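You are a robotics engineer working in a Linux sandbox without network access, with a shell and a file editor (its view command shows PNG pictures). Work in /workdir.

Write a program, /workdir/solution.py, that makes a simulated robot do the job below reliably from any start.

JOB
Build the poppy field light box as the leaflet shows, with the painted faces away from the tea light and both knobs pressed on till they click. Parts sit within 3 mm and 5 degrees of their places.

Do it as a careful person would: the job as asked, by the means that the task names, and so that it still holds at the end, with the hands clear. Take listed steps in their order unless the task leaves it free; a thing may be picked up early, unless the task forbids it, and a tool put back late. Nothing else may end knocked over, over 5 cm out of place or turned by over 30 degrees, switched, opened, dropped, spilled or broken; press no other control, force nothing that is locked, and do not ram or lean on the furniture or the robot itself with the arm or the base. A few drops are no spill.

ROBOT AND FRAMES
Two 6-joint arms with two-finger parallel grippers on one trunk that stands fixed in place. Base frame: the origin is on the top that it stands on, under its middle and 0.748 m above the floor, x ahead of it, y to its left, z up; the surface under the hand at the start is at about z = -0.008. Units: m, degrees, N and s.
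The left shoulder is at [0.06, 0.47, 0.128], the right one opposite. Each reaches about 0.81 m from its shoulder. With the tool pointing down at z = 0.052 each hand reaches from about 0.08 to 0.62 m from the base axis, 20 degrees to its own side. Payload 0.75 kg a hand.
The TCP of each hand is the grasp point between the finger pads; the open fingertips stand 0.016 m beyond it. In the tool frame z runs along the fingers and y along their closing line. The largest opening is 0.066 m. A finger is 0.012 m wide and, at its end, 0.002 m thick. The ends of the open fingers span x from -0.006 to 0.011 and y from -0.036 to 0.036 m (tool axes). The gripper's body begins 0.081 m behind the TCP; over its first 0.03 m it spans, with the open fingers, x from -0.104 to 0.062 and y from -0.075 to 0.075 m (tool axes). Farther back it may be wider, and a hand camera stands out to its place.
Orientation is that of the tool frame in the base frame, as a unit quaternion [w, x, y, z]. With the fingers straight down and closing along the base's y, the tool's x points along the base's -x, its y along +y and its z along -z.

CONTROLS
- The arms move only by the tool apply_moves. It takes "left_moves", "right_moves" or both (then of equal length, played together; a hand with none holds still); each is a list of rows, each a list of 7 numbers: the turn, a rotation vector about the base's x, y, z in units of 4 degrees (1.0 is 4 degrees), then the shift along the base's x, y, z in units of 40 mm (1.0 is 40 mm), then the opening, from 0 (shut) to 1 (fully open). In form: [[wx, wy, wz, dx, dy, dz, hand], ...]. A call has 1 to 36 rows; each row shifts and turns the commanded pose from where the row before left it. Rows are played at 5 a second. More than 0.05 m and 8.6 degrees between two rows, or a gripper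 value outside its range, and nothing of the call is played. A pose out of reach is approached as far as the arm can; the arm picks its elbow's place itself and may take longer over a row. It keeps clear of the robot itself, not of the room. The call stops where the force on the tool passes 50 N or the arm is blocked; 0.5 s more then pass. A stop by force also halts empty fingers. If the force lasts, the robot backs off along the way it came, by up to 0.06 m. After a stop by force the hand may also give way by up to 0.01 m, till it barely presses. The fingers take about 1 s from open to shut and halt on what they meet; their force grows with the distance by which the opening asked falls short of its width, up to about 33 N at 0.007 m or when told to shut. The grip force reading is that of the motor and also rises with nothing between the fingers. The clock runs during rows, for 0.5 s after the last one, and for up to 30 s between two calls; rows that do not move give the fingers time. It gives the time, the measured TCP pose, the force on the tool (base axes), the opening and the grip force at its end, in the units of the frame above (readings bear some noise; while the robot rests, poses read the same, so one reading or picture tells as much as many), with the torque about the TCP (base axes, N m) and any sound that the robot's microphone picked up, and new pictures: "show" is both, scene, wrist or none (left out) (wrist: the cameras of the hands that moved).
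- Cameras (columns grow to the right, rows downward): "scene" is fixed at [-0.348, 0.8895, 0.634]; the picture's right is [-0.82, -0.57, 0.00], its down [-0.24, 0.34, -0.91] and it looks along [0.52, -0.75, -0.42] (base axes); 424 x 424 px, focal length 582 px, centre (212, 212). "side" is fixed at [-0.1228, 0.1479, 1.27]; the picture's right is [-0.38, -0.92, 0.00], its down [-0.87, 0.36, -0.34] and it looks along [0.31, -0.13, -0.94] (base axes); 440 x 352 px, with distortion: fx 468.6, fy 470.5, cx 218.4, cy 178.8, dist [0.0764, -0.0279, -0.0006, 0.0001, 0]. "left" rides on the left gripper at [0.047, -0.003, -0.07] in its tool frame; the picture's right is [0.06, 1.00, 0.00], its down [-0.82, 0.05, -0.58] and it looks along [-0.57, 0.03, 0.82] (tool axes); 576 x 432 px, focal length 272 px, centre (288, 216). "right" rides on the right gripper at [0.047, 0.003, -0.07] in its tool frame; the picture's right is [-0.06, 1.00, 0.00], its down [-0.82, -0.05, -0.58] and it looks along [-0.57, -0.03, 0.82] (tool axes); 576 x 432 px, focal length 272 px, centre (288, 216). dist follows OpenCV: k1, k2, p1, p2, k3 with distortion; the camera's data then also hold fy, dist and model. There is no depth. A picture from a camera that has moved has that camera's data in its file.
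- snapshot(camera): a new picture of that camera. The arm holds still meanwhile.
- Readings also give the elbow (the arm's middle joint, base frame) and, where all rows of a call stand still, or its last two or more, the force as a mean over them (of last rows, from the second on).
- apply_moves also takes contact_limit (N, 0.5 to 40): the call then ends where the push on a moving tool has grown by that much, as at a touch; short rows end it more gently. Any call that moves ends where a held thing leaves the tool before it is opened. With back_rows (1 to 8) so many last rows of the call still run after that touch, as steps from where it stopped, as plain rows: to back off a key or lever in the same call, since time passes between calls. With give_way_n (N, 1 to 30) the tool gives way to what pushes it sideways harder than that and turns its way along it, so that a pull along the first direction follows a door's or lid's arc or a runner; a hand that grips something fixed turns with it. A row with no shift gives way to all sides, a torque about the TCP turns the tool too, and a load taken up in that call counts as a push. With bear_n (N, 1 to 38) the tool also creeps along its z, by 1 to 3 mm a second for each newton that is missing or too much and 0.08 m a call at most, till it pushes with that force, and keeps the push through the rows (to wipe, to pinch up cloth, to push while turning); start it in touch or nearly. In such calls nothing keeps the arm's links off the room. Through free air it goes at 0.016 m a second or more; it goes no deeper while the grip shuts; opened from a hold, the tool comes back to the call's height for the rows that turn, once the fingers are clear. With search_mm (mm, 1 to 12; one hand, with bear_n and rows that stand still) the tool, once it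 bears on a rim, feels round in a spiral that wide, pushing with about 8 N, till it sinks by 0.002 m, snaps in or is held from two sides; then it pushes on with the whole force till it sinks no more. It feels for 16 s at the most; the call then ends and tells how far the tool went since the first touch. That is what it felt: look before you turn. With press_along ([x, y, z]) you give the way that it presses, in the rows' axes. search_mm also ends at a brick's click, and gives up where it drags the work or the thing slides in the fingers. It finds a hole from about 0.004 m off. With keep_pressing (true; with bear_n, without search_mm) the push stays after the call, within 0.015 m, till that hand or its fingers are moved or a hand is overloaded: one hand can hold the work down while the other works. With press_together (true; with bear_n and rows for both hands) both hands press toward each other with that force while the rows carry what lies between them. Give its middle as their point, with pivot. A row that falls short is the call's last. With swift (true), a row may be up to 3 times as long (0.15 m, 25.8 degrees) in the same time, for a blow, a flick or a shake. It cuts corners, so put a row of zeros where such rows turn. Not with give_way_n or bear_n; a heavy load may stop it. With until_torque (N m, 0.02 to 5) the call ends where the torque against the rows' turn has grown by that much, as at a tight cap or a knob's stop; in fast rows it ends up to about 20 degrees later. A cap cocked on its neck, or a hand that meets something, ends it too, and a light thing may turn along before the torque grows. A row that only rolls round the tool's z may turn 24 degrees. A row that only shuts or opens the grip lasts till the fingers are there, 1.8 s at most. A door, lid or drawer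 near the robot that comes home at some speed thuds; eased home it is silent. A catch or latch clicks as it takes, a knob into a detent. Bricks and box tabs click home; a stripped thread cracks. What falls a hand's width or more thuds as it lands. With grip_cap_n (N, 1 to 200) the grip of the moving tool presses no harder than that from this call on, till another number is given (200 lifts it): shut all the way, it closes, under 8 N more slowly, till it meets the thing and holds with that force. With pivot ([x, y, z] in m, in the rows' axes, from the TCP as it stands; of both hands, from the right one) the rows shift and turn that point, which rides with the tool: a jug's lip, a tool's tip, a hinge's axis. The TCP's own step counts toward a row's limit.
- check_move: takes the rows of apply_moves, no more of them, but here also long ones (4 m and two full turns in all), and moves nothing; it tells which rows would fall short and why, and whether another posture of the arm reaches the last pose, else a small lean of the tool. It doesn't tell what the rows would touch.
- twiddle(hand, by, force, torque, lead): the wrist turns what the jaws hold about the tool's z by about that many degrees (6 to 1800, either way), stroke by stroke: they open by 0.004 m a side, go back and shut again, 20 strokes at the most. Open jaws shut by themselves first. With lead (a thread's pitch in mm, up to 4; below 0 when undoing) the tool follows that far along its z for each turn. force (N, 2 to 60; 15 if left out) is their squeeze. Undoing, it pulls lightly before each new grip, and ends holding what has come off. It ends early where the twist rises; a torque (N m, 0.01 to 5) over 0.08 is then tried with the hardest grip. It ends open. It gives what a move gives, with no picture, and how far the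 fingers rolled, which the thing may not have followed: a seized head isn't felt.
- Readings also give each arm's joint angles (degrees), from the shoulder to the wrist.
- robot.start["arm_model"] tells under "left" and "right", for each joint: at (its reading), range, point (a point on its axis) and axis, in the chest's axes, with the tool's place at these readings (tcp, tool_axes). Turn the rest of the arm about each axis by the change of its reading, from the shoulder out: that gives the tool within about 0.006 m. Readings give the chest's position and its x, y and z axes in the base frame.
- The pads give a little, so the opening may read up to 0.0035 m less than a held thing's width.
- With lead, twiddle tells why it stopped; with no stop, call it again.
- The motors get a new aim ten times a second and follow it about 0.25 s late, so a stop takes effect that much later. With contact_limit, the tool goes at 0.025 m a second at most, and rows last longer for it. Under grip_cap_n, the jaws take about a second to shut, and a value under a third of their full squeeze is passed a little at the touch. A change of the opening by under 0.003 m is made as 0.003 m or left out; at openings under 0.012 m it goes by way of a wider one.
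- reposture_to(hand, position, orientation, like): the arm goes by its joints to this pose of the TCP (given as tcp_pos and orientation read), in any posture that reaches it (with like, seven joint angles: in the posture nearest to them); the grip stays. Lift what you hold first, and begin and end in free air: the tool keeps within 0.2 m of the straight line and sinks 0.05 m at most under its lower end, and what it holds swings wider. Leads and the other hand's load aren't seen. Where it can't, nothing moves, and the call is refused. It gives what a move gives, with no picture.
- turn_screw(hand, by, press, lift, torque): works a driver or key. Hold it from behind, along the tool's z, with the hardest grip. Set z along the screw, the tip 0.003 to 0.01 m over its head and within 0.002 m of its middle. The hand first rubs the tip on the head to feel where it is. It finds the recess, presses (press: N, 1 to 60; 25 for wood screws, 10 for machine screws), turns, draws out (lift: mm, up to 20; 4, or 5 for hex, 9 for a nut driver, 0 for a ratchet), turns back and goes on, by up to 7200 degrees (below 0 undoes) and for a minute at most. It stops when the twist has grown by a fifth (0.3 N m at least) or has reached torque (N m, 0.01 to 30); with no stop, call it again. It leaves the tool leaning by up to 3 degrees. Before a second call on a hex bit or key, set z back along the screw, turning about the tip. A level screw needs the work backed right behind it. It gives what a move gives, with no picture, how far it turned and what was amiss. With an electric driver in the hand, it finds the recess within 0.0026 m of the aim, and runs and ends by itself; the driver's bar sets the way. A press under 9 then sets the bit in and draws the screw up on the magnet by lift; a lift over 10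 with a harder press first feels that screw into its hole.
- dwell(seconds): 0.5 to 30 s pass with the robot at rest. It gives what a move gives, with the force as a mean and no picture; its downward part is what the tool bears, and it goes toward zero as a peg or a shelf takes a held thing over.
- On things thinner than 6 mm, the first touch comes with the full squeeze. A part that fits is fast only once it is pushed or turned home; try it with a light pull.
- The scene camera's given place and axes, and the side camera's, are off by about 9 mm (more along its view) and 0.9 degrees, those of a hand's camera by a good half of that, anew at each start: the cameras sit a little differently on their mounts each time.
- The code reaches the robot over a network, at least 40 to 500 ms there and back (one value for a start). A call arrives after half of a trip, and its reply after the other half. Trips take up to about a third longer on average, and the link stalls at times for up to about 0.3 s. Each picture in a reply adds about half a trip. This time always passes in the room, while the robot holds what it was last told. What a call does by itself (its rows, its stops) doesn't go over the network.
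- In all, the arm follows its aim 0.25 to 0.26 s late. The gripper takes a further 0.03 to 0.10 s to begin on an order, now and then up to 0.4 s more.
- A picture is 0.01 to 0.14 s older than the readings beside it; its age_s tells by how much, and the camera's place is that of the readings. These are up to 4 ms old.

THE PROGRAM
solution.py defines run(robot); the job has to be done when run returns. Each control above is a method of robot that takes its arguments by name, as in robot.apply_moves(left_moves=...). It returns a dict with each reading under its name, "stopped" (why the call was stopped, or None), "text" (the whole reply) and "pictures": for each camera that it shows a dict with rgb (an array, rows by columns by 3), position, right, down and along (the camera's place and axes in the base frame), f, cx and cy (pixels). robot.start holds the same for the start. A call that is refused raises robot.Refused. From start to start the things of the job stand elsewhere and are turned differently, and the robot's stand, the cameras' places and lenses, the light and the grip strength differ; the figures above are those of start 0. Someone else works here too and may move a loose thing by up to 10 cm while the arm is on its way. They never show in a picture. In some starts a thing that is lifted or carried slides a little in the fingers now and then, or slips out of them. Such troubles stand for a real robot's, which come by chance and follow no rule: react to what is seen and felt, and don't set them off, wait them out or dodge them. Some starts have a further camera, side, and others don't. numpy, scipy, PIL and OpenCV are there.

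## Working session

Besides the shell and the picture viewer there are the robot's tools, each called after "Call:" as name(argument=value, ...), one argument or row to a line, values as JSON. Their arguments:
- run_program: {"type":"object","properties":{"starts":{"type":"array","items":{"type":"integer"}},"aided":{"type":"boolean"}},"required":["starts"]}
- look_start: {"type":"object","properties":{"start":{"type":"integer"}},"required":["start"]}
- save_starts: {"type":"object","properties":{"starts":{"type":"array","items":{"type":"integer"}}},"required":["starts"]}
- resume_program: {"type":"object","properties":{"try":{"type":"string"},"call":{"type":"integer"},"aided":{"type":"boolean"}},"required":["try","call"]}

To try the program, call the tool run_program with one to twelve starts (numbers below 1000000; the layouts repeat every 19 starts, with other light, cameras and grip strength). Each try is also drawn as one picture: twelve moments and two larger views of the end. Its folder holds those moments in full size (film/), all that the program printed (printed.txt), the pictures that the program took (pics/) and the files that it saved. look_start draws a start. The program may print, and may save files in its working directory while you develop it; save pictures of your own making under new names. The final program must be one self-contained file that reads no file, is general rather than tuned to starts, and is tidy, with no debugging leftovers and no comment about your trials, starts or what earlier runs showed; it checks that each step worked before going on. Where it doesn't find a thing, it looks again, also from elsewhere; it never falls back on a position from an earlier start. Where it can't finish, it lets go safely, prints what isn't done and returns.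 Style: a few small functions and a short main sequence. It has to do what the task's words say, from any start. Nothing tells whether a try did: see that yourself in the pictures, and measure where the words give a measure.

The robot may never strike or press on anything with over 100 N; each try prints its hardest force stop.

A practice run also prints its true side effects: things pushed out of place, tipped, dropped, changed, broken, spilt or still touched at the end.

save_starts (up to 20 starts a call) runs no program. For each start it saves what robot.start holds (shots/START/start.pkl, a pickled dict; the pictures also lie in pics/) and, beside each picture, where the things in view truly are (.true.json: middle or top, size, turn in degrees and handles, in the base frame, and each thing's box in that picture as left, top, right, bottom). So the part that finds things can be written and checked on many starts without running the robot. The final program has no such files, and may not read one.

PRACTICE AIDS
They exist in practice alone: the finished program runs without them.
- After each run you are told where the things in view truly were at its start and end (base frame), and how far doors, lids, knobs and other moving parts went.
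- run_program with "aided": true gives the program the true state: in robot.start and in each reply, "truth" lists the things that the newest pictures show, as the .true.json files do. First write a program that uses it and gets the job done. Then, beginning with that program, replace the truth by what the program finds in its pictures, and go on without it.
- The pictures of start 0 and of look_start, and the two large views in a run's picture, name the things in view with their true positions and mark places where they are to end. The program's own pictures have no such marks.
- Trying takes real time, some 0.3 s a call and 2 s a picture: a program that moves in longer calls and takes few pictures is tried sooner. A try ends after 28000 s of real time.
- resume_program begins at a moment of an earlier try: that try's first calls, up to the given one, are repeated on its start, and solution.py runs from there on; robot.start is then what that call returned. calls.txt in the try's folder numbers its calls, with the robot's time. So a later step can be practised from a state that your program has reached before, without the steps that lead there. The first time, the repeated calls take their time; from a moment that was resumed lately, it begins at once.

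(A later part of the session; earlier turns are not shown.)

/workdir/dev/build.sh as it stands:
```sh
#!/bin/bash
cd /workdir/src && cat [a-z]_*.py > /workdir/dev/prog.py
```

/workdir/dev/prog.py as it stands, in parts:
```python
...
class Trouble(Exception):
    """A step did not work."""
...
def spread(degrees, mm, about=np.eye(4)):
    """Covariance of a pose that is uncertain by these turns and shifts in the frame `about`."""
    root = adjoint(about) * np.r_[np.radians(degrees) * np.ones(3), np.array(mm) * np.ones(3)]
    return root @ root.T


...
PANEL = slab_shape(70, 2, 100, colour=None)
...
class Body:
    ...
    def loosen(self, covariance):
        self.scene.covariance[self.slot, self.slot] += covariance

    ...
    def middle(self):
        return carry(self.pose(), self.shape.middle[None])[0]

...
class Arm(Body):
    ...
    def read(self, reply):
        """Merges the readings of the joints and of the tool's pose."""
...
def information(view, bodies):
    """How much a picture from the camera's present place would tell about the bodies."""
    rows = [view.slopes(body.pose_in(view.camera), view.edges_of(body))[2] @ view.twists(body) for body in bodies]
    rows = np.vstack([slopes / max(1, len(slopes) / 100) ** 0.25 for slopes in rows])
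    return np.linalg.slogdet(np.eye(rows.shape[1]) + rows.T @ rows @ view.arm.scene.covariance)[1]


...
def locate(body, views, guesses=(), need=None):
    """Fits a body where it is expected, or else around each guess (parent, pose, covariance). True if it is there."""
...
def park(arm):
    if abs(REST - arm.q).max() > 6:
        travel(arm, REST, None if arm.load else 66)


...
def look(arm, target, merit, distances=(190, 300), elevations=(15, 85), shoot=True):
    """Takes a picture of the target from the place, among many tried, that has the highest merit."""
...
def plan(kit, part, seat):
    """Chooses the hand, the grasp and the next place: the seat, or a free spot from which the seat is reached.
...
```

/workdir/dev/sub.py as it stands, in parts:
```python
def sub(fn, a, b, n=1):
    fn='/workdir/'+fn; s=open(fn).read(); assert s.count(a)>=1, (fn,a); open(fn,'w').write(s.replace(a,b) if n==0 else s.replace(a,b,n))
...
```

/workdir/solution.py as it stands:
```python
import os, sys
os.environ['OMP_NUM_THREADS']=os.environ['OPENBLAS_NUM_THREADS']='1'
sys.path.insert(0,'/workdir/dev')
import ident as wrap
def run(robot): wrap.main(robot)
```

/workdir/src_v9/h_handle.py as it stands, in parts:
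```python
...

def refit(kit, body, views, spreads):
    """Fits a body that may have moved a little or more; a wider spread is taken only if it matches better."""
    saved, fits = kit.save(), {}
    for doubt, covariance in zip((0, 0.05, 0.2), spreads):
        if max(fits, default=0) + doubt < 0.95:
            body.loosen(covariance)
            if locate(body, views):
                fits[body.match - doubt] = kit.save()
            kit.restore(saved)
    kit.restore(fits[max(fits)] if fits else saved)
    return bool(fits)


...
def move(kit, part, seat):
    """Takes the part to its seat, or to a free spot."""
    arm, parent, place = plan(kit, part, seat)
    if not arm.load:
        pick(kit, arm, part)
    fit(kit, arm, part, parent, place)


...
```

```bash
cd /workdir/dev && python - <<'E'
from sub import *
sub('src/h_handle.py','''def refit(kit, body, views, spreads):''','''def confirm(kit, panel):
    """Views a leaning panel from several sides, since a neighbour's edges can pass for its own."""
    park(kit.right)
    for _ in range(3):
        view = look(kit.left, panel.middle(), lambda view: information(view, [panel]), elevations=(25, 55))
        panel.loosen(spread(0.5, 0.5))
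        if not locate(panel, [view], need=0.72):
            panel.known = False
            raise Trouble(f'the {panel.name} was not found')


def refit(kit, body, views, spreads):''')
sub('src/h_handle.py','''    arm, parent, place = plan(kit, part, seat)
''','''    if part.fumbled and part.shape is PANEL and part.local[2, 2] < 0.991:
        confirm(kit, part)
    arm, parent, place = plan(kit, part, seat)
''')
E
bash build.sh; cp sol_wrap.py ../solution.py; echo '{"state":"/workdir/dev/state142.pkl","upto":4,"foreign":1}' > cfg.json
```

```text
(no output)
```

Call:
resume_program(
  try="027_start1234",
  call=142,
  aided=true,
)

```text
start 1234: the program ran to its end; ended at 556 s after 54 calls; force stops 0; side effects: none; picture: runs/041_start1234/film.png
truly, at the start (base frame, m): grooved base middle [0.291, 0.004, 0.059], turned -3.0 degrees; green grass panel middle [0.273, 0.228, 0.052], turned -96.0 degrees; red poppy panel middle [0.166, 0.24, 0.052], turned -96.0 degrees; yellow wheat panel middle [0.309, 0.224, 0.052], turned -96.0 degrees; purple hill panel middle [0.237, 0.232, 0.052], turned -96.0 degrees; blue sky panel middle [0.201, 0.236, 0.052], turned -96.0 degrees; side wall middle [0.346, -0.136, 0.046], turned -87.0 degrees; side wall middle [0.349, -0.188, 0.046], turned -87.0 degrees; case roof middle [0.215, -0.226, 0.014], turned -87.0 degrees; electric tea light middle [0.393, -0.304, 0.02], turned 162.0 degrees; dark wooden knob middle [0.319, -0.248, 0.014], turned -87.0 degrees; dark wooden knob middle [0.322, -0.302, 0.014], turned -87.0 degrees; light box leaflet middle [0.514, 0.029, 0.129], turned -87.0 degrees; napkin middle [0.391, -0.427, 0.023], its own corners [[0.403, -0.347, -0.002], [0.492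, -0.471, 0.003], [0.362, -0.531, -0.004], [0.258, -0.39, -0.003]], 31% lying open; case parts board middle [0.283, -0.222, 0.004], turned -87.0 degrees; cut-out board middle [0.237, 0.232, 0.005], turned -96.0 degrees
truly, at the end (base frame, m): grooved base middle [0.291, 0.004, 0.059], turned -3.0 degrees; green grass panel middle [0.274, 0.228, 0.052], turned -97.0 degrees; red poppy panel middle [0.167, 0.24, 0.052], turned -97.0 degrees; yellow wheat panel middle [0.29, -0.021, 0.054], turned -3.0 degrees; purple hill panel middle [0.291, -0.001, 0.054], turned -3.0 degrees; blue sky panel middle [0.292, 0.022, 0.054], turned -3.0 degrees; side wall middle [0.346, -0.136, 0.046], turned -87.0 degrees; side wall middle [0.349, -0.188, 0.046], turned -87.0 degrees; case roof middle [0.215, -0.226, 0.014], turned -87.0 degrees; electric tea light middle [0.294, 0.057, 0.022], turned -98.0 degrees; dark wooden knob middle [0.319, -0.248, 0.014], turned -87.0 degrees; dark wooden knob middle [0.322, -0.302, 0.014], turned -87.0 degrees; case parts board middle [0.283, -0.222, 0.004], turned -87.0 degrees; light box leaflet middle [0.514, 0.029, 0.129], turned -87.0 degrees; cut-out board middle [0.239, 0.232, 0.005], turned -97.0 degrees; napkin middle [0.391, -0.427, 0.023], its own corners [[0.403, -0.347, -0.002], [0.492, -0.471, 0.003], [0.362, -0.531, -0.004], [0.258, -0.39, -0.003]], 31% lying open
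RESULT te1.9 bl3.0/4 pu0.3 ye0.3 re306.1 gr289.2 si181.6 si114.2 ro241.3 kn278.4 kn253.6  clicks 0
calls 196 pics 15 sim 554 real 112 cpu 7
```

```bash
cd /workdir && echo '{}' > dev/cfg.json && cat > dev/fresh.py <<'E'
import sys,glob,random
used={int(d.split('start')[1]) for d in glob.glob('/workdir/runs/*_start*')}|set(range(100))
o=[]
for l in map(int,sys.argv[1:]):
    while True:
        n=random.randrange(100,999999)
        if n%19==l and n not in used: o.append(n); used.add(n); break
print(o)
E
python dev/fresh.py 1 2 12 15 16 17 18 2 4 9 7
```

```text
[572319, 90860, 613674, 165049, 516455, 968257, 486798, 987470, 655713, 101165, 608178]
```

Call:
run_program(
  starts=[5671,572319,90860,613674,165049,516455,968257,486798,987470,655713,101165,608178],
  aided=true,
)

```text
start 5671: the program ran to its end; ended at 1197 s after 483 calls; force stops 0; side effects: none; picture: runs/042_start5671/film.png
truly, at the start (base frame, m): grooved base middle [0.226, 0.017, 0.06], turned -83.0 degrees; green grass panel middle [0.249, 0.233, 0.053], turned -92.0 degrees; red poppy panel middle [0.141, 0.237, 0.053], turned -92.0 degrees; yellow wheat panel middle [0.285, 0.232, 0.053], turned -92.0 degrees; purple hill panel middle [0.213, 0.235, 0.053], turned -92.0 degrees; blue sky panel middle [0.177, 0.236, 0.053], turned -92.0 degrees; side wall middle [0.328, -0.14, 0.047], turned -86.0 degrees; side wall middle [0.332, -0.192, 0.047], turned -86.0 degrees; case roof middle [0.199, -0.232, 0.015], turned -86.0 degrees; electric tea light middle [0.364, -0.275, 0.021], turned -86.0 degrees; dark wooden knob middle [0.309, -0.282, 0.012], turned -114.0 degrees; dark wooden knob middle [0.284, -0.323, 0.012], turned 53.0 degrees; light box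 leaflet middle [0.492, 0.028, 0.129], turned -86.0 degrees; cut-out board middle [0.213, 0.235, 0.006], turned -92.0 degrees; case parts board middle [0.266, -0.227, 0.005], turned -86.0 degrees; napkin middle [0.379, -0.43, 0.024], its own corners [[0.388, -0.35, -0.001], [0.48, -0.472, 0.004], [0.352, -0.535, -0.003], [0.244, -0.395, -0.003]], 31% lying open
truly, at the end (base frame, m): grooved base middle [0.228, 0.012, 0.06], turned -83.0 degrees; green grass panel middle [0.163, 0.003, 0.055], turned -83.0 degrees; red poppy panel middle [0.183, 0.005, 0.055], turned -83.0 degrees; yellow wheat panel middle [0.203, 0.009, 0.055], turned -83.0 degrees; purple hill panel middle [0.223, 0.011, 0.055], turned -83.0 degrees; side wall middle [0.193, 0.088, 0.061], turned 97.0 degrees; side wall middle [0.214, -0.072, 0.061], turned 97.0 degrees; case roof middle [0.204, 0.009, 0.118], turned 97.0 degrees; electric tea light middle [0.282, 0.019, 0.023], turned -29.0 degrees; dark wooden knob middle [0.193, 0.088, 0.125], turned -18.0 degrees; dark wooden knob middle [0.213, -0.071, 0.125], turned -66.0 degrees; napkin middle [0.379, -0.43, 0.024], its own corners [[0.388, -0.35, -0.001], [0.48, -0.472, 0.004], [0.352, -0.535, -0.003], [0.244, -0.395, -0.003]], 31% lying open; yellow t-shirt middle [0.288, 0.452, 0.019], its own corners (two of the hem, then the upper outer ends) [[0.264, 0.402, -0.002], [0.229, 0.46, -0.002], [0.256, 0.497, -0.002], [0.362, 0.379, -0.002]], the middle of its top edge [0.278, 0.48, 0.027], 29% lying open; case parts board middle [0.266, -0.227, 0.005], turned -86.0 degrees; cut-out board middle [0.213, 0.235, 0.006], turned -92.0 degrees; light box leaflet middle [0.492, 0.028, 0.129], turned -86.0 degrees
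RESULT te1.7 bl0.2 pu0.4 ye0.2 re1.6 gr1.2 si0.6 si1.9 ro0.8 kn0.6 kn0.6  clicks 2
calls 483 pics 123 sim 1196 real 1172 cpu 82

start 572319: the program ran to its end; ended at 1147 s after 437 calls; force stops 0; side effects: none; picture: runs/042_start572319/film.png
truly, at the start (base frame, m): grooved base middle [0.19, 0.002, 0.053], turned -97.0 degrees; green grass panel middle [0.317, 0.211, 0.046], turned -97.0 degrees; red poppy panel middle [0.21, 0.224, 0.046], turned -97.0 degrees; yellow wheat panel middle [0.353, 0.206, 0.046], turned -97.0 degrees; purple hill panel middle [0.281, 0.215, 0.046], turned -97.0 degrees; blue sky panel middle [0.246, 0.22, 0.046], turned -97.0 degrees; side wall middle [0.316, -0.166, 0.04], turned -97.0 degrees; side wall middle [0.31, -0.218, 0.04], turned -97.0 degrees; case roof middle [0.171, -0.232, 0.009], turned -97.0 degrees; electric tea light middle [0.326, -0.305, 0.015], turned -97.0 degrees; dark wooden knob middle [0.251, -0.263, 0.006], turned 105.0 degrees; dark wooden knob middle [0.263, -0.325, 0.009], turned -97.0 degrees; light box leaflet middle [0.513, -0.006, 0.123], turned -97.0 degrees; case parts board middle [0.239, -0.24, -0.002], turned -97.0 degrees; cut-out board middle [0.281, 0.215, -0.001], turned -97.0 degrees; napkin middle [0.309, -0.461, 0.018], its own corners [[0.335, -0.384, -0.008], [0.401, -0.522, -0.003], [0.263, -0.558, -0.01], [0.185, -0.4, -0.009]], 31% lying open
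truly, at the end (base frame, m): grooved base middle [0.189, -0.002, 0.053], turned -96.0 degrees; green grass panel middle [0.125, 0.005, 0.048], turned -96.0 degrees; red poppy panel middle [0.144, 0.002, 0.048], turned -96.0 degrees; side wall middle [0.172, 0.08, 0.054], turned 83.0 degrees; side wall middle [0.157, -0.08, 0.054], turned -96.0 degrees; case roof middle [0.165, 0.001, 0.111], turned -96.0 degrees; electric tea light middle [0.243, -0.007, 0.017], turned 165.0 degrees; dark wooden knob middle [0.172, 0.08, 0.119], turned -58.0 degrees; dark wooden knob middle [0.157, -0.079, 0.119], turned 9.0 degrees; yellow t-shirt middle [0.392, 0.422, 0.012], its own corners (two of the hem, then the upper outer ends) [[0.36, 0.378, -0.008], [0.337, 0.442, -0.008], [0.369, 0.473, -0.009], [0.45, 0.336, -0.009]], the middle of its top edge [0.388, 0.452, 0.02], 29% lying open; napkin middle [0.309, -0.461, 0.018], its own corners [[0.335, -0.384, -0.008], [0.401, -0.522, -0.003], [0.263, -0.558, -0.01], [0.185, -0.4, -0.009]], 31% lying open; cut-out board middle [0.281, 0.215, -0.001], turned -97.0 degrees; case parts board middle [0.239, -0.24, -0.002], turned -97.0 degrees; light box leaflet middle [0.513, -0.006, 0.123], turned -97.0 degrees
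RESULT te1.0 bl0.6 pu0.5 ye0.4 re0.7 gr0.7 si0.6 si1.6 ro0.9 kn1.1 kn1.6  clicks 2
calls 437 pics 115 sim 1146 real 1108 cpu 70

start 90860: the program ran to its end; ended at 1123 s after 449 calls; force stops 0; side effects: none; picture: runs/042_start90860/film.png
truly, at the start (base frame, m): grooved base middle [0.262, -0.038, 0.061], turned 0.0 degrees; green grass panel middle [0.356, 0.171, 0.054], turned -98.0 degrees; red poppy panel middle [0.249, 0.186, 0.054], turned -98.0 degrees; yellow wheat panel middle [0.392, 0.166, 0.054], turned -98.0 degrees; purple hill panel middle [0.321, 0.176, 0.054], turned -98.0 degrees; blue sky panel middle [0.285, 0.181, 0.054], turned -98.0 degrees; side wall middle [0.365, -0.19, 0.048], turned -96.0 degrees; side wall middle [0.359, -0.242, 0.048], turned -96.0 degrees; case roof middle [0.22, -0.256, 0.016], turned -96.0 degrees; electric tea light middle [0.358, -0.299, 0.022], turned -61.0 degrees; dark wooden knob middle [0.305, -0.311, 0.013], turned -173.0 degrees; dark wooden knob middle [0.312, -0.349, 0.016], turned -96.0 degrees; cut-out board middle [0.321, 0.176, 0.007], turned -98.0 degrees; case parts board middle [0.288, -0.264, 0.006], turned -96.0 degrees; light box leaflet middle [0.56, -0.045, 0.13], turned -95.0 degrees; napkin middle [0.36, -0.485, 0.025], its own corners [[0.385, -0.408, 0.0], [0.452, -0.545, 0.005], [0.314, -0.582, -0.002], [0.235, -0.425, -0.002]], 31% lying open
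truly, at the end (base frame, m): grooved base middle [0.262, -0.038, 0.061], turned 0.0 degrees; green grass panel middle [0.263, -0.103, 0.056], turned 0.0 degrees; red poppy panel middle [0.262, -0.083, 0.056], turned 0.0 degrees; yellow wheat panel middle [0.263, -0.063, 0.056], turned 0.0 degrees; purple hill panel middle [0.262, -0.043, 0.056], turned 0.0 degrees; blue sky panel middle [0.262, -0.023, 0.056], turned 1.0 degrees; side wall middle [0.342, -0.063, 0.062], turned -179.0 degrees; side wall middle [0.182, -0.063, 0.062], turned 1.0 degrees; case roof middle [0.261, -0.063, 0.119], turned -180.0 degrees; electric tea light middle [0.261, 0.015, 0.024], turned -39.0 degrees; dark wooden knob middle [0.342, -0.063, 0.126], turned -14.0 degrees; dark wooden knob middle [0.182, -0.064, 0.126], turned -113.0 degrees; yellow t-shirt middle [0.437, 0.399, 0.02], its own corners (two of the hem, then the upper outer ends) [[0.405, 0.355, -0.001], [0.381, 0.418, -0.001], [0.414, 0.45, -0.001], [0.496, 0.313, -0.001]], the middle of its top edge [0.433, 0.428, 0.028], 29% lying open; case parts board middle [0.288, -0.264, 0.006], turned -96.0 degrees; napkin middle [0.36, -0.485, 0.025], its own corners [[0.385, -0.408, 0.0], [0.452, -0.545, 0.005], [0.314, -0.582, -0.002], [0.235, -0.425, -0.002]], 31% lying open; cut-out board middle [0.321, 0.176, 0.007], turned -98.0 degrees
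RESULT te2.2 bl0.0 pu0.0 ye1.0 re0.0 gr1.0 si0.2 si0.2 ro1.0 kn0.0 kn1.0  clicks 2
calls 449 pics 125 sim 1123 real 1071 cpu 85

start 613674: the program ran to its end; ended at 1122 s after 442 calls; force stops 0; side effects: none; picture: runs/042_start613674/film.png
truly, at the start (base frame, m): grooved base middle [0.271, 0.036, 0.053], turned -95.0 degrees; green grass panel middle [0.243, 0.244, 0.046], turned -84.0 degrees; red poppy panel middle [0.136, 0.233, 0.046], turned -84.0 degrees; yellow wheat panel middle [0.279, 0.248, 0.046], turned -84.0 degrees; purple hill panel middle [0.208, 0.241, 0.046], turned -84.0 degrees; blue sky panel middle [0.172, 0.237, 0.046], turned -84.0 degrees; side wall middle [0.334, -0.118, 0.041], turned -84.0 degrees; side wall middle [0.339, -0.17, 0.041], turned -84.0 degrees; case roof middle [0.207, -0.214, 0.009], turned -84.0 degrees; electric tea light middle [0.378, -0.223, 0.015], turned 0.0 degrees; dark wooden knob middle [0.312, -0.231, 0.009], turned -84.0 degrees; dark wooden knob middle [0.304, -0.292, 0.006], turned -129.0 degrees; light box leaflet middle [0.495, 0.046, 0.123], turned -83.0 degrees; cut-out board middle [0.208, 0.241, -0.001], turned -84.0 degrees; case parts board middle [0.275, -0.207, -0.002], turned -84.0 degrees; yellow t-shirt middle [0.278, 0.472, 0.012], its own corners (two of the hem, then the upper outer ends) [[0.256, 0.422, -0.008], [0.219, 0.479, -0.008], [0.244, 0.517, -0.009], [0.354, 0.401, -0.009]], the middle of its top edge [0.267, 0.5, 0.02], 29% lying open
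truly, at the end (base frame, m): grooved base middle [0.271, 0.035, 0.053], turned -94.0 degrees; green grass panel middle [0.206, 0.041, 0.048], turned -95.0 degrees; red poppy panel middle [0.226, 0.039, 0.048], turned -95.0 degrees; yellow wheat panel middle [0.246, 0.037, 0.048], turned -95.0 degrees; purple hill panel middle [0.266, 0.037, 0.048], turned -94.0 degrees; blue sky panel middle [0.286, 0.035, 0.048], turned -95.0 degrees; side wall middle [0.253, 0.118, 0.055], turned -95.0 degrees; side wall middle [0.24, -0.042, 0.055], turned 85.0 degrees; case roof middle [0.247, 0.038, 0.111], turned 86.0 degrees; electric tea light middle [0.324, 0.032, 0.017], turned -37.0 degrees; dark wooden knob middle [0.252, 0.117, 0.119], turned 63.0 degrees; dark wooden knob middle [0.24, -0.042, 0.119], turned -35.0 degrees; napkin middle [0.393, -0.407, 0.018], its own corners [[0.4, -0.326, -0.008], [0.495, -0.446, -0.002], [0.369, -0.512, -0.01], [0.258, -0.376, -0.009]], 31% lying open; yellow t-shirt middle [0.278, 0.472, 0.012], its own corners (two of the hem, then the upper outer ends) [[0.256, 0.422, -0.008], [0.219, 0.479, -0.008], [0.244, 0.517, -0.009], [0.354, 0.401, -0.009]], the middle of its top edge [0.267, 0.5, 0.02], 29% lying open; case parts board middle [0.275, -0.207, -0.002], turned -84.0 degrees; cut-out board middle [0.209, 0.241, -0.001], turned -84.0 degrees
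RESULT te1.3 bl1.0 pu1.7 ye0.3 re0.9 gr1.5 si2.1 si1.4 ro1.6 kn1.2 kn1.5  clicks 2
calls 442 pics 117 sim 1121 real 1061 cpu 61

start 165049: the program ran to its end; ended at 1188 s after 478 calls; force stops 0; side effects: none; picture: runs/042_start165049/film.png
truly, at the start (base frame, m): grooved base middle [0.249, -0.006, 0.059], turned -108.0 degrees; green grass panel middle [0.401, 0.202, 0.053], turned -92.0 degrees; red poppy panel middle [0.293, 0.206, 0.053], turned -92.0 degrees; yellow wheat panel middle [0.437, 0.201, 0.053], turned -92.0 degrees; purple hill panel middle [0.365, 0.204, 0.053], turned -92.0 degrees; blue sky panel middle [0.329, 0.205, 0.053], turned -92.0 degrees; side wall middle [0.414, -0.178, 0.047], turned -95.0 degrees; side wall middle [0.409, -0.23, 0.047], turned -95.0 degrees; case roof middle [0.271, -0.248, 0.015], turned -95.0 degrees; electric tea light middle [0.422, -0.276, 0.021], turned 158.0 degrees; dark wooden knob middle [0.37, -0.285, 0.015], turned -95.0 degrees; dark wooden knob middle [0.385, -0.356, 0.012], turned -22.0 degrees; cut-out board middle [0.365, 0.204, 0.006], turned -92.0 degrees; case parts board middle [0.339, -0.254, 0.005], turned -95.0 degrees; light box leaflet middle [0.602, -0.038, 0.129], turned -95.0 degrees; napkin middle [0.415, -0.473, 0.024], its own corners [[0.439, -0.396, -0.001], [0.508, -0.531, 0.004], [0.371, -0.572, -0.003], [0.289, -0.416, -0.003]], 31% lying open
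truly, at the end (base frame, m): grooved base middle [0.25, -0.005, 0.059], turned -108.0 degrees; green grass panel middle [0.188, 0.016, 0.055], turned -108.0 degrees; blue sky panel middle [0.264, -0.009, 0.055], turned -108.0 degrees; side wall middle [0.25, 0.079, 0.061], turned -108.0 degrees; side wall middle [0.201, -0.073, 0.061], turned 72.0 degrees; case roof middle [0.226, 0.003, 0.118], turned 72.0 degrees; electric tea light middle [0.302, -0.022, 0.023], turned -127.0 degrees; dark wooden knob middle [0.251, 0.079, 0.125], turned -63.0 degrees; dark wooden knob middle [0.201, -0.073, 0.125], turned 5.0 degrees; case parts board middle [0.339, -0.254, 0.005], turned -95.0 degrees; yellow t-shirt middle [0.474, 0.412, 0.019], its own corners (two of the hem, then the upper outer ends) [[0.442, 0.367, -0.002], [0.418, 0.43, -0.002], [0.45, 0.462, -0.003], [0.534, 0.327, -0.002]], the middle of its top edge [0.469, 0.441, 0.026], 29% lying open; napkin middle [0.415, -0.473, 0.024], its own corners [[0.439, -0.396, -0.001], [0.508, -0.531, 0.004], [0.371, -0.572, -0.003], [0.289, -0.416, -0.003]], 30% lying open; cut-out board middle [0.365, 0.204, 0.006], turned -92.0 degrees; light box leaflet middle [0.602, -0.038, 0.129], turned -95.0 degrees
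RESULT te1.0 bl1.2 pu1.1 ye1.6 re1.5 gr1.4 si1.2 si1.0 ro1.1 kn1.0 kn1.2  clicks 2
calls 478 pics 125 sim 1187 real 1139 cpu 69

start 516455: the program ran to its end; ended at 1051 s after 429 calls; force stops 0; side effects: none; picture: runs/042_start516455/film.png
truly, at the start (base frame, m): grooved base middle [0.308, 0.006, 0.059], turned -84.0 degrees; green grass panel middle [0.344, 0.223, 0.052], turned -87.0 degrees; red poppy panel middle [0.236, 0.218, 0.052], turned -87.0 degrees; yellow wheat panel middle [0.379, 0.225, 0.052], turned -87.0 degrees; purple hill panel middle [0.308, 0.221, 0.052], turned -87.0 degrees; blue sky panel middle [0.272, 0.22, 0.052], turned -87.0 degrees; side wall middle [0.421, -0.139, 0.046], turned -84.0 degrees; side wall middle [0.426, -0.191, 0.046], turned -84.0 degrees; case roof middle [0.294, -0.234, 0.014], turned -84.0 degrees; electric tea light middle [0.474, -0.292, 0.02], turned -74.0 degrees; dark wooden knob middle [0.398, -0.252, 0.014], turned -84.0 degrees; dark wooden knob middle [0.403, -0.305, 0.014], turned -84.0 degrees; case parts board middle [0.361, -0.227, 0.004], turned -84.0 degrees; cut-out board middle [0.308, 0.221, 0.005], turned -87.0 degrees; light box leaflet middle [0.579, 0.061, 0.128], turned -85.0 degrees; napkin middle [0.478, -0.428, 0.023], its own corners [[0.486, -0.348, -0.002], [0.58, -0.468, 0.003], [0.453, -0.533, -0.004], [0.343, -0.396, -0.004]], 31% lying open
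truly, at the end (base frame, m): grooved base middle [0.308, 0.008, 0.059], turned -85.0 degrees; green grass panel middle [0.243, 0.002, 0.054], turned -85.0 degrees; blue sky panel middle [0.323, 0.01, 0.054], turned -85.0 degrees; side wall middle [0.276, 0.085, 0.06], turned -85.0 degrees; side wall middle [0.291, -0.075, 0.06], turned -84.0 degrees; case roof middle [0.283, 0.006, 0.117], turned -85.0 degrees; electric tea light middle [0.361, 0.013, 0.022], turned -19.0 degrees; dark wooden knob middle [0.29, -0.074, 0.124], turned 130.0 degrees; dark wooden knob middle [0.276, 0.085, 0.124], turned 31.0 degrees; yellow t-shirt middle [0.369, 0.452, 0.018], its own corners (two of the hem, then the upper outer ends) [[0.346, 0.402, -0.003], [0.31, 0.459, -0.003], [0.335, 0.497, -0.003], [0.444, 0.38, -0.003]], the middle of its top edge [0.358, 0.48, 0.026], 29% lying open; napkin middle [0.478, -0.428, 0.023], its own corners [[0.486, -0.348, -0.002], [0.58, -0.468, 0.003], [0.453, -0.533, -0.004], [0.343, -0.396, -0.004]], 31% lying open; cut-out board middle [0.308, 0.221, 0.005], turned -87.0 degrees; case parts board middle [0.361, -0.227, 0.004], turned -84.0 degrees; light box leaflet middle [0.579, 0.061, 0.128], turned -85.0 degrees
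RESULT te1.9 bl0.7 pu0.4 ye0.2 re0.2 gr0.4 si0.6 si1.5 ro0.2 kn0.5 kn0.1  clicks 2
calls 429 pics 115 sim 1050 real 1008 cpu 60

start 968257: the program ran to its end; ended at 1031 s after 429 calls; force stops 0; side effects: none; picture: runs/042_start968257/film.png
truly, at the start (base frame, m): grooved base middle [0.293, -0.039, 0.059], turned -95.0 degrees; green grass panel middle [0.342, 0.179, 0.053], turned -89.0 degrees; red poppy panel middle [0.234, 0.177, 0.053], turned -89.0 degrees; yellow wheat panel middle [0.378, 0.18, 0.053], turned -89.0 degrees; purple hill panel middle [0.306, 0.179, 0.053], turned -89.0 degrees; blue sky panel middle [0.27, 0.178, 0.053], turned -89.0 degrees; side wall middle [0.389, -0.191, 0.047], turned -89.0 degrees; side wall middle [0.39, -0.243, 0.047], turned -89.0 degrees; case roof middle [0.254, -0.275, 0.015], turned -89.0 degrees; electric tea light middle [0.417, -0.327, 0.021], turned -89.0 degrees; dark wooden knob middle [0.357, -0.301, 0.015], turned -89.0 degrees; dark wooden knob middle [0.355, -0.36, 0.012], turned -110.0 degrees; cut-out board middle [0.306, 0.179, 0.006], turned -89.0 degrees; case parts board middle [0.322, -0.274, 0.005], turned -89.0 degrees; light box leaflet middle [0.563, -0.033, 0.129], turned -89.0 degrees; napkin middle [0.421, -0.484, 0.024], its own corners [[0.436, -0.404, -0.001], [0.52, -0.532, 0.004], [0.388, -0.586, -0.003], [0.29, -0.44, -0.003]], 31% lying open
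truly, at the end (base frame, m): grooved base middle [0.293, -0.038, 0.059], turned -95.0 degrees; green grass panel middle [0.229, -0.032, 0.055], turned -95.0 degrees; red poppy panel middle [0.248, -0.034, 0.055], turned -95.0 degrees; yellow wheat panel middle [0.269, -0.035, 0.055], turned -95.0 degrees; purple hill panel middle [0.288, -0.038, 0.055], turned -95.0 degrees; blue sky panel middle [0.308, -0.039, 0.055], turned -95.0 degrees; side wall middle [0.276, 0.043, 0.061], turned -95.0 degrees; side wall middle [0.261, -0.116, 0.061], turned 84.0 degrees; case roof middle [0.268, -0.036, 0.118], turned 85.0 degrees; electric tea light middle [0.347, -0.043, 0.023], turned -166.0 degrees; dark wooden knob middle [0.276, 0.044, 0.125], turned 171.0 degrees; dark wooden knob middle [0.261, -0.116, 0.125], turned -36.0 degrees; yellow t-shirt middle [0.386, 0.402, 0.019], its own corners (two of the hem, then the upper outer ends) [[0.36, 0.355, -0.002], [0.328, 0.415, -0.002], [0.357, 0.45, -0.003], [0.455, 0.325, -0.002]], the middle of its top edge [0.378, 0.431, 0.026], 29% lying open; case parts board middle [0.322, -0.274, 0.005], turned -89.0 degrees; napkin middle [0.421, -0.484, 0.024], its own corners [[0.436, -0.404, -0.001], [0.52, -0.532, 0.004], [0.388, -0.586, -0.003], [0.29, -0.44, -0.003]], 31% lying open; cut-out board middle [0.306, 0.178, 0.006], turned -89.0 degrees
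RESULT te0.7 bl1.0 pu1.1 ye1.6 re1.0 gr1.3 si1.5 si0.9 ro1.0 kn1.4 kn1.1  clicks 2
calls 429 pics 116 sim 1031 real 1024 cpu 62

start 486798: the program ran to its end; ended at 1120 s after 467 calls; force stops 0; side effects: none; picture: runs/042_start486798/film.png
truly, at the start (base frame, m): grooved base middle [0.291, 0.004, 0.059], turned -3.0 degrees; green grass panel middle [0.273, 0.228, 0.052], turned -96.0 degrees; red poppy panel middle [0.166, 0.24, 0.052], turned -96.0 degrees; yellow wheat panel middle [0.309, 0.224, 0.052], turned -96.0 degrees; purple hill panel middle [0.237, 0.232, 0.052], turned -96.0 degrees; blue sky panel middle [0.201, 0.236, 0.052], turned -96.0 degrees; side wall middle [0.346, -0.136, 0.046], turned -87.0 degrees; side wall middle [0.349, -0.188, 0.046], turned -87.0 degrees; case roof middle [0.215, -0.226, 0.014], turned -87.0 degrees; electric tea light middle [0.393, -0.304, 0.02], turned 162.0 degrees; dark wooden knob middle [0.319, -0.248, 0.014], turned -87.0 degrees; dark wooden knob middle [0.322, -0.302, 0.014], turned -87.0 degrees; case parts board middle [0.283, -0.222, 0.004], turned -87.0 degrees; light box leaflet middle [0.514, 0.029, 0.129], turned -87.0 degrees; napkin middle [0.391, -0.427, 0.023], its own corners [[0.403, -0.347, -0.002], [0.492, -0.471, 0.003], [0.362, -0.531, -0.004], [0.258, -0.39, -0.003]], 31% lying open; cut-out board middle [0.237, 0.232, 0.005], turned -96.0 degrees
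truly, at the end (base frame, m): grooved base middle [0.292, 0.004, 0.059], turned -3.0 degrees; green grass panel middle [0.288, -0.061, 0.054], turned -3.0 degrees; red poppy panel middle [0.29, -0.041, 0.054], turned -3.0 degrees; yellow wheat panel middle [0.29, -0.021, 0.054], turned -3.0 degrees; purple hill panel middle [0.291, -0.001, 0.054], turned -3.0 degrees; blue sky panel middle [0.292, 0.019, 0.054], turned -3.0 degrees; side wall middle [0.211, -0.017, 0.06], turned -3.0 degrees; side wall middle [0.37, -0.025, 0.06], turned -2.0 degrees; case roof middle [0.29, -0.021, 0.117], turned -3.0 degrees; electric tea light middle [0.294, 0.059, 0.022], turned 121.0 degrees; dark wooden knob middle [0.37, -0.025, 0.124], turned -169.0 degrees; dark wooden knob middle [0.21, -0.017, 0.124], turned 10.0 degrees; napkin middle [0.391, -0.427, 0.023], its own corners [[0.403, -0.347, -0.002], [0.492, -0.471, 0.003], [0.362, -0.531, -0.004], [0.258, -0.39, -0.003]], 31% lying open; yellow t-shirt middle [0.319, 0.456, 0.018], its own corners (two of the hem, then the upper outer ends) [[0.294, 0.407, -0.003], [0.261, 0.466, -0.002], [0.288, 0.503, -0.003], [0.391, 0.382, -0.003]], the middle of its top edge [0.31, 0.485, 0.026], 29% lying open; case parts board middle [0.283, -0.222, 0.004], turned -87.0 degrees; cut-out board middle [0.237, 0.233, 0.005], turned -96.0 degrees
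RESULT te2.1 bl0.8 pu0.7 ye0.7 re0.4 gr0.6 si0.4 si0.7 ro0.7 kn0.8 kn0.6  clicks 2
calls 467 pics 117 sim 1120 real 1077 cpu 65

start 987470: the program ran to its end; ended at 1260 s after 461 calls; force stops 0; side effects: none; picture: runs/042_start987470/film.png
truly, at the start (base frame, m): grooved base middle [0.262, -0.038, 0.061], turned 0.0 degrees; green grass panel middle [0.356, 0.171, 0.054], turned -98.0 degrees; red poppy panel middle [0.249, 0.186, 0.054], turned -98.0 degrees; yellow wheat panel middle [0.392, 0.166, 0.054], turned -98.0 degrees; purple hill panel middle [0.321, 0.176, 0.054], turned -98.0 degrees; blue sky panel middle [0.285, 0.181, 0.054], turned -98.0 degrees; side wall middle [0.365, -0.19, 0.048], turned -96.0 degrees; side wall middle [0.359, -0.242, 0.048], turned -96.0 degrees; case roof middle [0.22, -0.256, 0.016], turned -96.0 degrees; electric tea light middle [0.358, -0.299, 0.022], turned -61.0 degrees; dark wooden knob middle [0.305, -0.311, 0.013], turned -173.0 degrees; dark wooden knob middle [0.312, -0.349, 0.016], turned -96.0 degrees; cut-out board middle [0.321, 0.176, 0.007], turned -98.0 degrees; light box leaflet middle [0.56, -0.046, 0.13], turned -95.0 degrees; case parts board middle [0.288, -0.264, 0.006], turned -96.0 degrees; napkin middle [0.36, -0.485, 0.025], its own corners [[0.384, -0.408, 0.0], [0.451, -0.545, 0.005], [0.314, -0.582, -0.002], [0.234, -0.425, -0.002]], 31% lying open
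truly, at the end (base frame, m): grooved base middle [0.262, -0.038, 0.061], turned 0.0 degrees; green grass panel middle [0.262, -0.104, 0.056], turned 0.0 degrees; red poppy panel middle [0.262, -0.084, 0.056], turned 0.0 degrees; yellow wheat panel middle [0.263, -0.063, 0.056], turned 0.0 degrees; purple hill panel middle [0.262, -0.043, 0.056], turned 0.0 degrees; blue sky panel middle [0.263, -0.023, 0.056], turned 0.0 degrees; side wall middle [0.343, -0.064, 0.062], turned 0.0 degrees; side wall middle [0.182, -0.064, 0.062], turned 0.0 degrees; case roof middle [0.263, -0.063, 0.119], turned 0.0 degrees; electric tea light middle [0.263, 0.016, 0.024], turned -21.0 degrees; dark wooden knob middle [0.183, -0.064, 0.126], turned -17.0 degrees; dark wooden knob middle [0.343, -0.063, 0.126], turned -14.0 degrees; yellow t-shirt middle [0.437, 0.399, 0.02], its own corners (two of the hem, then the upper outer ends) [[0.405, 0.355, -0.001], [0.381, 0.418, -0.001], [0.414, 0.45, -0.001], [0.496, 0.313, -0.001]], the middle of its top edge [0.433, 0.428, 0.028], 29% lying open; napkin middle [0.36, -0.485, 0.025], its own corners [[0.384, -0.408, 0.0], [0.451, -0.545, 0.005], [0.314, -0.582, -0.002], [0.234, -0.425, -0.002]], 31% lying open; case parts board middle [0.288, -0.264, 0.006], turned -97.0 degrees; cut-out board middle [0.321, 0.176, 0.007], turned -98.0 degrees
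RESULT te1.9 bl1.0 pu0.0 ye1.0 re1.0 gr1.0 si1.4 si1.0 ro1.0 kn1.0 kn1.4  clicks 2
calls 461 pics 114 sim 1259 real 1206 cpu 62

start 655713: the program ran to its end; ended at 981 s after 412 calls; force stops 0; side effects: none; picture: runs/042_start655713/film.png
truly, at the start (base frame, m): grooved base middle [0.184, 0.004, 0.055], turned -167.0 degrees; green grass panel middle [0.294, 0.211, 0.048], turned -95.0 degrees; red poppy panel middle [0.186, 0.22, 0.048], turned -95.0 degrees; yellow wheat panel middle [0.33, 0.208, 0.048], turned -95.0 degrees; purple hill panel middle [0.258, 0.214, 0.048], turned -95.0 degrees; blue sky panel middle [0.222, 0.217, 0.048], turned -95.0 degrees; side wall middle [0.31, -0.164, 0.042], turned -95.0 degrees; side wall middle [0.306, -0.216, 0.042], turned -95.0 degrees; case roof middle [0.168, -0.235, 0.01], turned -95.0 degrees; electric tea light middle [0.338, -0.289, 0.016], turned 30.0 degrees; dark wooden knob middle [0.266, -0.289, 0.007], turned 160.0 degrees; dark wooden knob middle [0.26, -0.25, 0.007], turned 112.0 degrees; light box leaflet middle [0.499, -0.025, 0.124], turned -95.0 degrees; cut-out board middle [0.258, 0.214, 0.001], turned -95.0 degrees; case parts board middle [0.236, -0.24, 0.0], turned -95.0 degrees; yellow t-shirt middle [0.366, 0.426, 0.014], its own corners (two of the hem, then the upper outer ends) [[0.335, 0.381, -0.007], [0.31, 0.444, -0.007], [0.341, 0.476, -0.007], [0.427, 0.342, -0.007]], the middle of its top edge [0.361, 0.456, 0.022], 29% lying open
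truly, at the end (base frame, m): grooved base middle [0.183, 0.004, 0.055], turned -167.0 degrees; green grass panel middle [0.169, 0.067, 0.05], turned -167.0 degrees; blue sky panel middle [0.187, -0.01, 0.05], turned -167.0 degrees; side wall middle [0.256, 0.047, 0.056], turned 13.0 degrees; side wall middle [0.1, 0.01, 0.056], turned -167.0 degrees; case roof middle [0.178, 0.029, 0.113], turned 13.0 degrees; electric tea light middle [0.196, -0.048, 0.018], turned 124.0 degrees; dark wooden knob middle [0.256, 0.047, 0.12], turned -46.0 degrees; dark wooden knob middle [0.1, 0.01, 0.12], turned -48.0 degrees; yellow t-shirt middle [0.366, 0.426, 0.014], its own corners (two of the hem, then the upper outer ends) [[0.335, 0.381, -0.007], [0.31, 0.444, -0.007], [0.341, 0.476, -0.007], [0.427, 0.342, -0.007]], the middle of its top edge [0.361, 0.456, 0.022], 29% lying open; napkin middle [0.314, -0.459, 0.019], its own corners [[0.337, -0.381, -0.006], [0.407, -0.516, -0.001], [0.271, -0.558, -0.008], [0.187, -0.403, -0.007]], 31% lying open; cut-out board middle [0.258, 0.214, 0.001], turned -95.0 degrees; case parts board middle [0.236, -0.241, 0.0], turned -95.0 degrees; light box leaflet middle [0.499, -0.025, 0.124], turned -95.0 degrees
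RESULT te2.0 bl0.9 pu1.1 ye0.5 re0.2 gr0.7 si1.0 si0.7 ro0.9 kn0.9 kn0.7  clicks 2
calls 412 pics 110 sim 981 real 941 cpu 53

start 101165: the program ran to its end; ended at 1297 s after 488 calls; force stops 0; side effects: none; picture: runs/042_start101165/film.png
truly, at the start (base frame, m): grooved base middle [0.226, 0.017, 0.06], turned -83.0 degrees; green grass panel middle [0.249, 0.233, 0.053], turned -92.0 degrees; red poppy panel middle [0.141, 0.237, 0.053], turned -92.0 degrees; yellow wheat panel middle [0.285, 0.232, 0.053], turned -92.0 degrees; purple hill panel middle [0.213, 0.235, 0.053], turned -92.0 degrees; blue sky panel middle [0.177, 0.236, 0.053], turned -92.0 degrees; side wall middle [0.328, -0.14, 0.047], turned -86.0 degrees; side wall middle [0.332, -0.192, 0.047], turned -86.0 degrees; case roof middle [0.199, -0.232, 0.015], turned -86.0 degrees; electric tea light middle [0.364, -0.275, 0.021], turned -86.0 degrees; dark wooden knob middle [0.309, -0.283, 0.012], turned -109.0 degrees; dark wooden knob middle [0.285, -0.324, 0.012], turned 53.0 degrees; light box leaflet middle [0.492, 0.028, 0.129], turned -86.0 degrees; cut-out board middle [0.213, 0.235, 0.006], turned -92.0 degrees; case parts board middle [0.266, -0.227, 0.005], turned -86.0 degrees; napkin middle [0.379, -0.43, 0.024], its own corners [[0.388, -0.35, -0.001], [0.48, -0.472, 0.004], [0.352, -0.535, -0.003], [0.244, -0.395, -0.003]], 31% lying open
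truly, at the end (base frame, m): grooved base middle [0.227, 0.017, 0.06], turned -83.0 degrees; green grass panel middle [0.162, 0.01, 0.055], turned -83.0 degrees; red poppy panel middle [0.182, 0.012, 0.055], turned -83.0 degrees; yellow wheat panel middle [0.202, 0.015, 0.055], turned -83.0 degrees; side wall middle [0.193, 0.093, 0.061], turned -83.0 degrees; side wall middle [0.212, -0.065, 0.061], turned 96.0 degrees; case roof middle [0.202, 0.014, 0.118], turned 97.0 degrees; electric tea light middle [0.28, 0.024, 0.023], turned -29.0 degrees; dark wooden knob middle [0.192, 0.093, 0.125], turned -21.0 degrees; dark wooden knob middle [0.211, -0.065, 0.125], turned -68.0 degrees; napkin middle [0.379, -0.43, 0.024], its own corners [[0.388, -0.35, -0.001], [0.48, -0.472, 0.004], [0.352, -0.535, -0.003], [0.244, -0.395, -0.003]], 31% lying open; yellow t-shirt middle [0.288, 0.452, 0.019], its own corners (two of the hem, then the upper outer ends) [[0.264, 0.402, -0.002], [0.229, 0.46, -0.002], [0.256, 0.497, -0.002], [0.362, 0.379, -0.002]], the middle of its top edge [0.278, 0.48, 0.027], 29% lying open; case parts board middle [0.266, -0.227, 0.005], turned -86.0 degrees; cut-out board middle [0.213, 0.235, 0.006], turned -92.0 degrees; light box leaflet middle [0.492, 0.028, 0.129], turned -86.0 degrees
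RESULT te1.8 bl0.9 pu0.4 ye1.1 re0.6 gr1.0 si0.7 si0.5 ro0.2 kn0.6 kn1.0  clicks 2
calls 488 pics 125 sim 1296 real 1226 cpu 78

start 608178: the program ran to its end; ended at 1156 s after 421 calls; force stops 0; side effects: none; picture: runs/042_start608178/film.png
truly, at the start (base frame, m): grooved base middle [0.224, 0.042, 0.053], turned -13.0 degrees; green grass panel middle [0.251, 0.258, 0.046], turned -89.0 degrees; red poppy panel middle [0.143, 0.255, 0.046], turned -89.0 degrees; yellow wheat panel middle [0.287, 0.259, 0.046], turned -89.0 degrees; purple hill panel middle [0.215, 0.257, 0.046], turned -89.0 degrees; blue sky panel middle [0.179, 0.256, 0.046], turned -89.0 degrees; side wall middle [0.321, -0.132, 0.04], turned -88.0 degrees; side wall middle [0.323, -0.184, 0.04], turned -88.0 degrees; case roof middle [0.188, -0.219, 0.009], turned -88.0 degrees; electric tea light middle [0.343, -0.285, 0.015], turned -173.0 degrees; dark wooden knob middle [0.273, -0.229, 0.006], turned -176.0 degrees; dark wooden knob middle [0.294, -0.297, 0.009], turned -88.0 degrees; light box leaflet middle [0.49, 0.031, 0.123], turned -88.0 degrees; case parts board middle [0.256, -0.217, -0.002], turned -88.0 degrees; cut-out board middle [0.215, 0.257, -0.001], turned -89.0 degrees; napkin middle [0.361, -0.424, 0.018], its own corners [[0.374, -0.344, -0.008], [0.462, -0.469, -0.003], [0.331, -0.527, -0.01], [0.229, -0.384, -0.009]], 31% lying open
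truly, at the end (base frame, m): grooved base middle [0.224, 0.043, 0.053], turned -13.0 degrees; green grass panel middle [0.21, -0.02, 0.048], turned -13.0 degrees; blue sky panel middle [0.227, 0.058, 0.048], turned -13.0 degrees; side wall middle [0.141, 0.036, 0.054], turned -12.0 degrees; side wall middle [0.296, 0.0, 0.054], turned 167.0 degrees; case roof middle [0.219, 0.019, 0.111], turned -13.0 degrees; electric tea light middle [0.237, 0.096, 0.017], turned 92.0 degrees; dark wooden knob middle [0.297, 0.001, 0.119], turned -28.0 degrees; dark wooden knob middle [0.141, 0.036, 0.119], turned 160.0 degrees; napkin middle [0.361, -0.424, 0.018], its own corners [[0.374, -0.344, -0.008], [0.462, -0.469, -0.003], [0.331, -0.527, -0.01], [0.229, -0.384, -0.009]], 31% lying open; yellow t-shirt middle [0.301, 0.461, 0.012], its own corners (two of the hem, then the upper outer ends) [[0.276, 0.412, -0.008], [0.243, 0.472, -0.008], [0.27, 0.508, -0.009], [0.372, 0.386, -0.009]], the middle of its top edge [0.292, 0.49, 0.02], 29% lying open; cut-out board middle [0.215, 0.257, -0.001], turned -89.0 degrees; case parts board middle [0.256, -0.217, -0.002], turned -88.0 degrees; light box leaflet middle [0.49, 0.031, 0.123], turned -88.0 degrees
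RESULT te1.1 bl0.5 pu0.2 ye0.9 re0.9 gr0.7 si0.9 si0.8 ro0.7 kn1.3 kn1.3  clicks 2
calls 421 pics 113 sim 1155 real 1115 cpu 60
```

```bash
cd /workdir && cat dev/cfg.json && bash dev/build.sh; awk 'length>120' dev/prog.py; rm -rf src_v10; cp -r src src_v10; cp dev/prog.py dev/final_v10.py; cp dev/prog.py solution.py; wc -l solution.py; python -c "import ast;ast.parse(open('solution.py').read())"; python dev/fresh.py 0 1 2 3 4 5 6 7 8 9 10 11 12 13 14 15 16 17 18
```

```text
{}
1678 solution.py
[392027, 557727, 12409, 42259, 236250, 508369, 226828, 532710, 824323, 192441, 133922, 334392, 643048, 718175, 384498, 385031, 349616, 85688, 432344]
```

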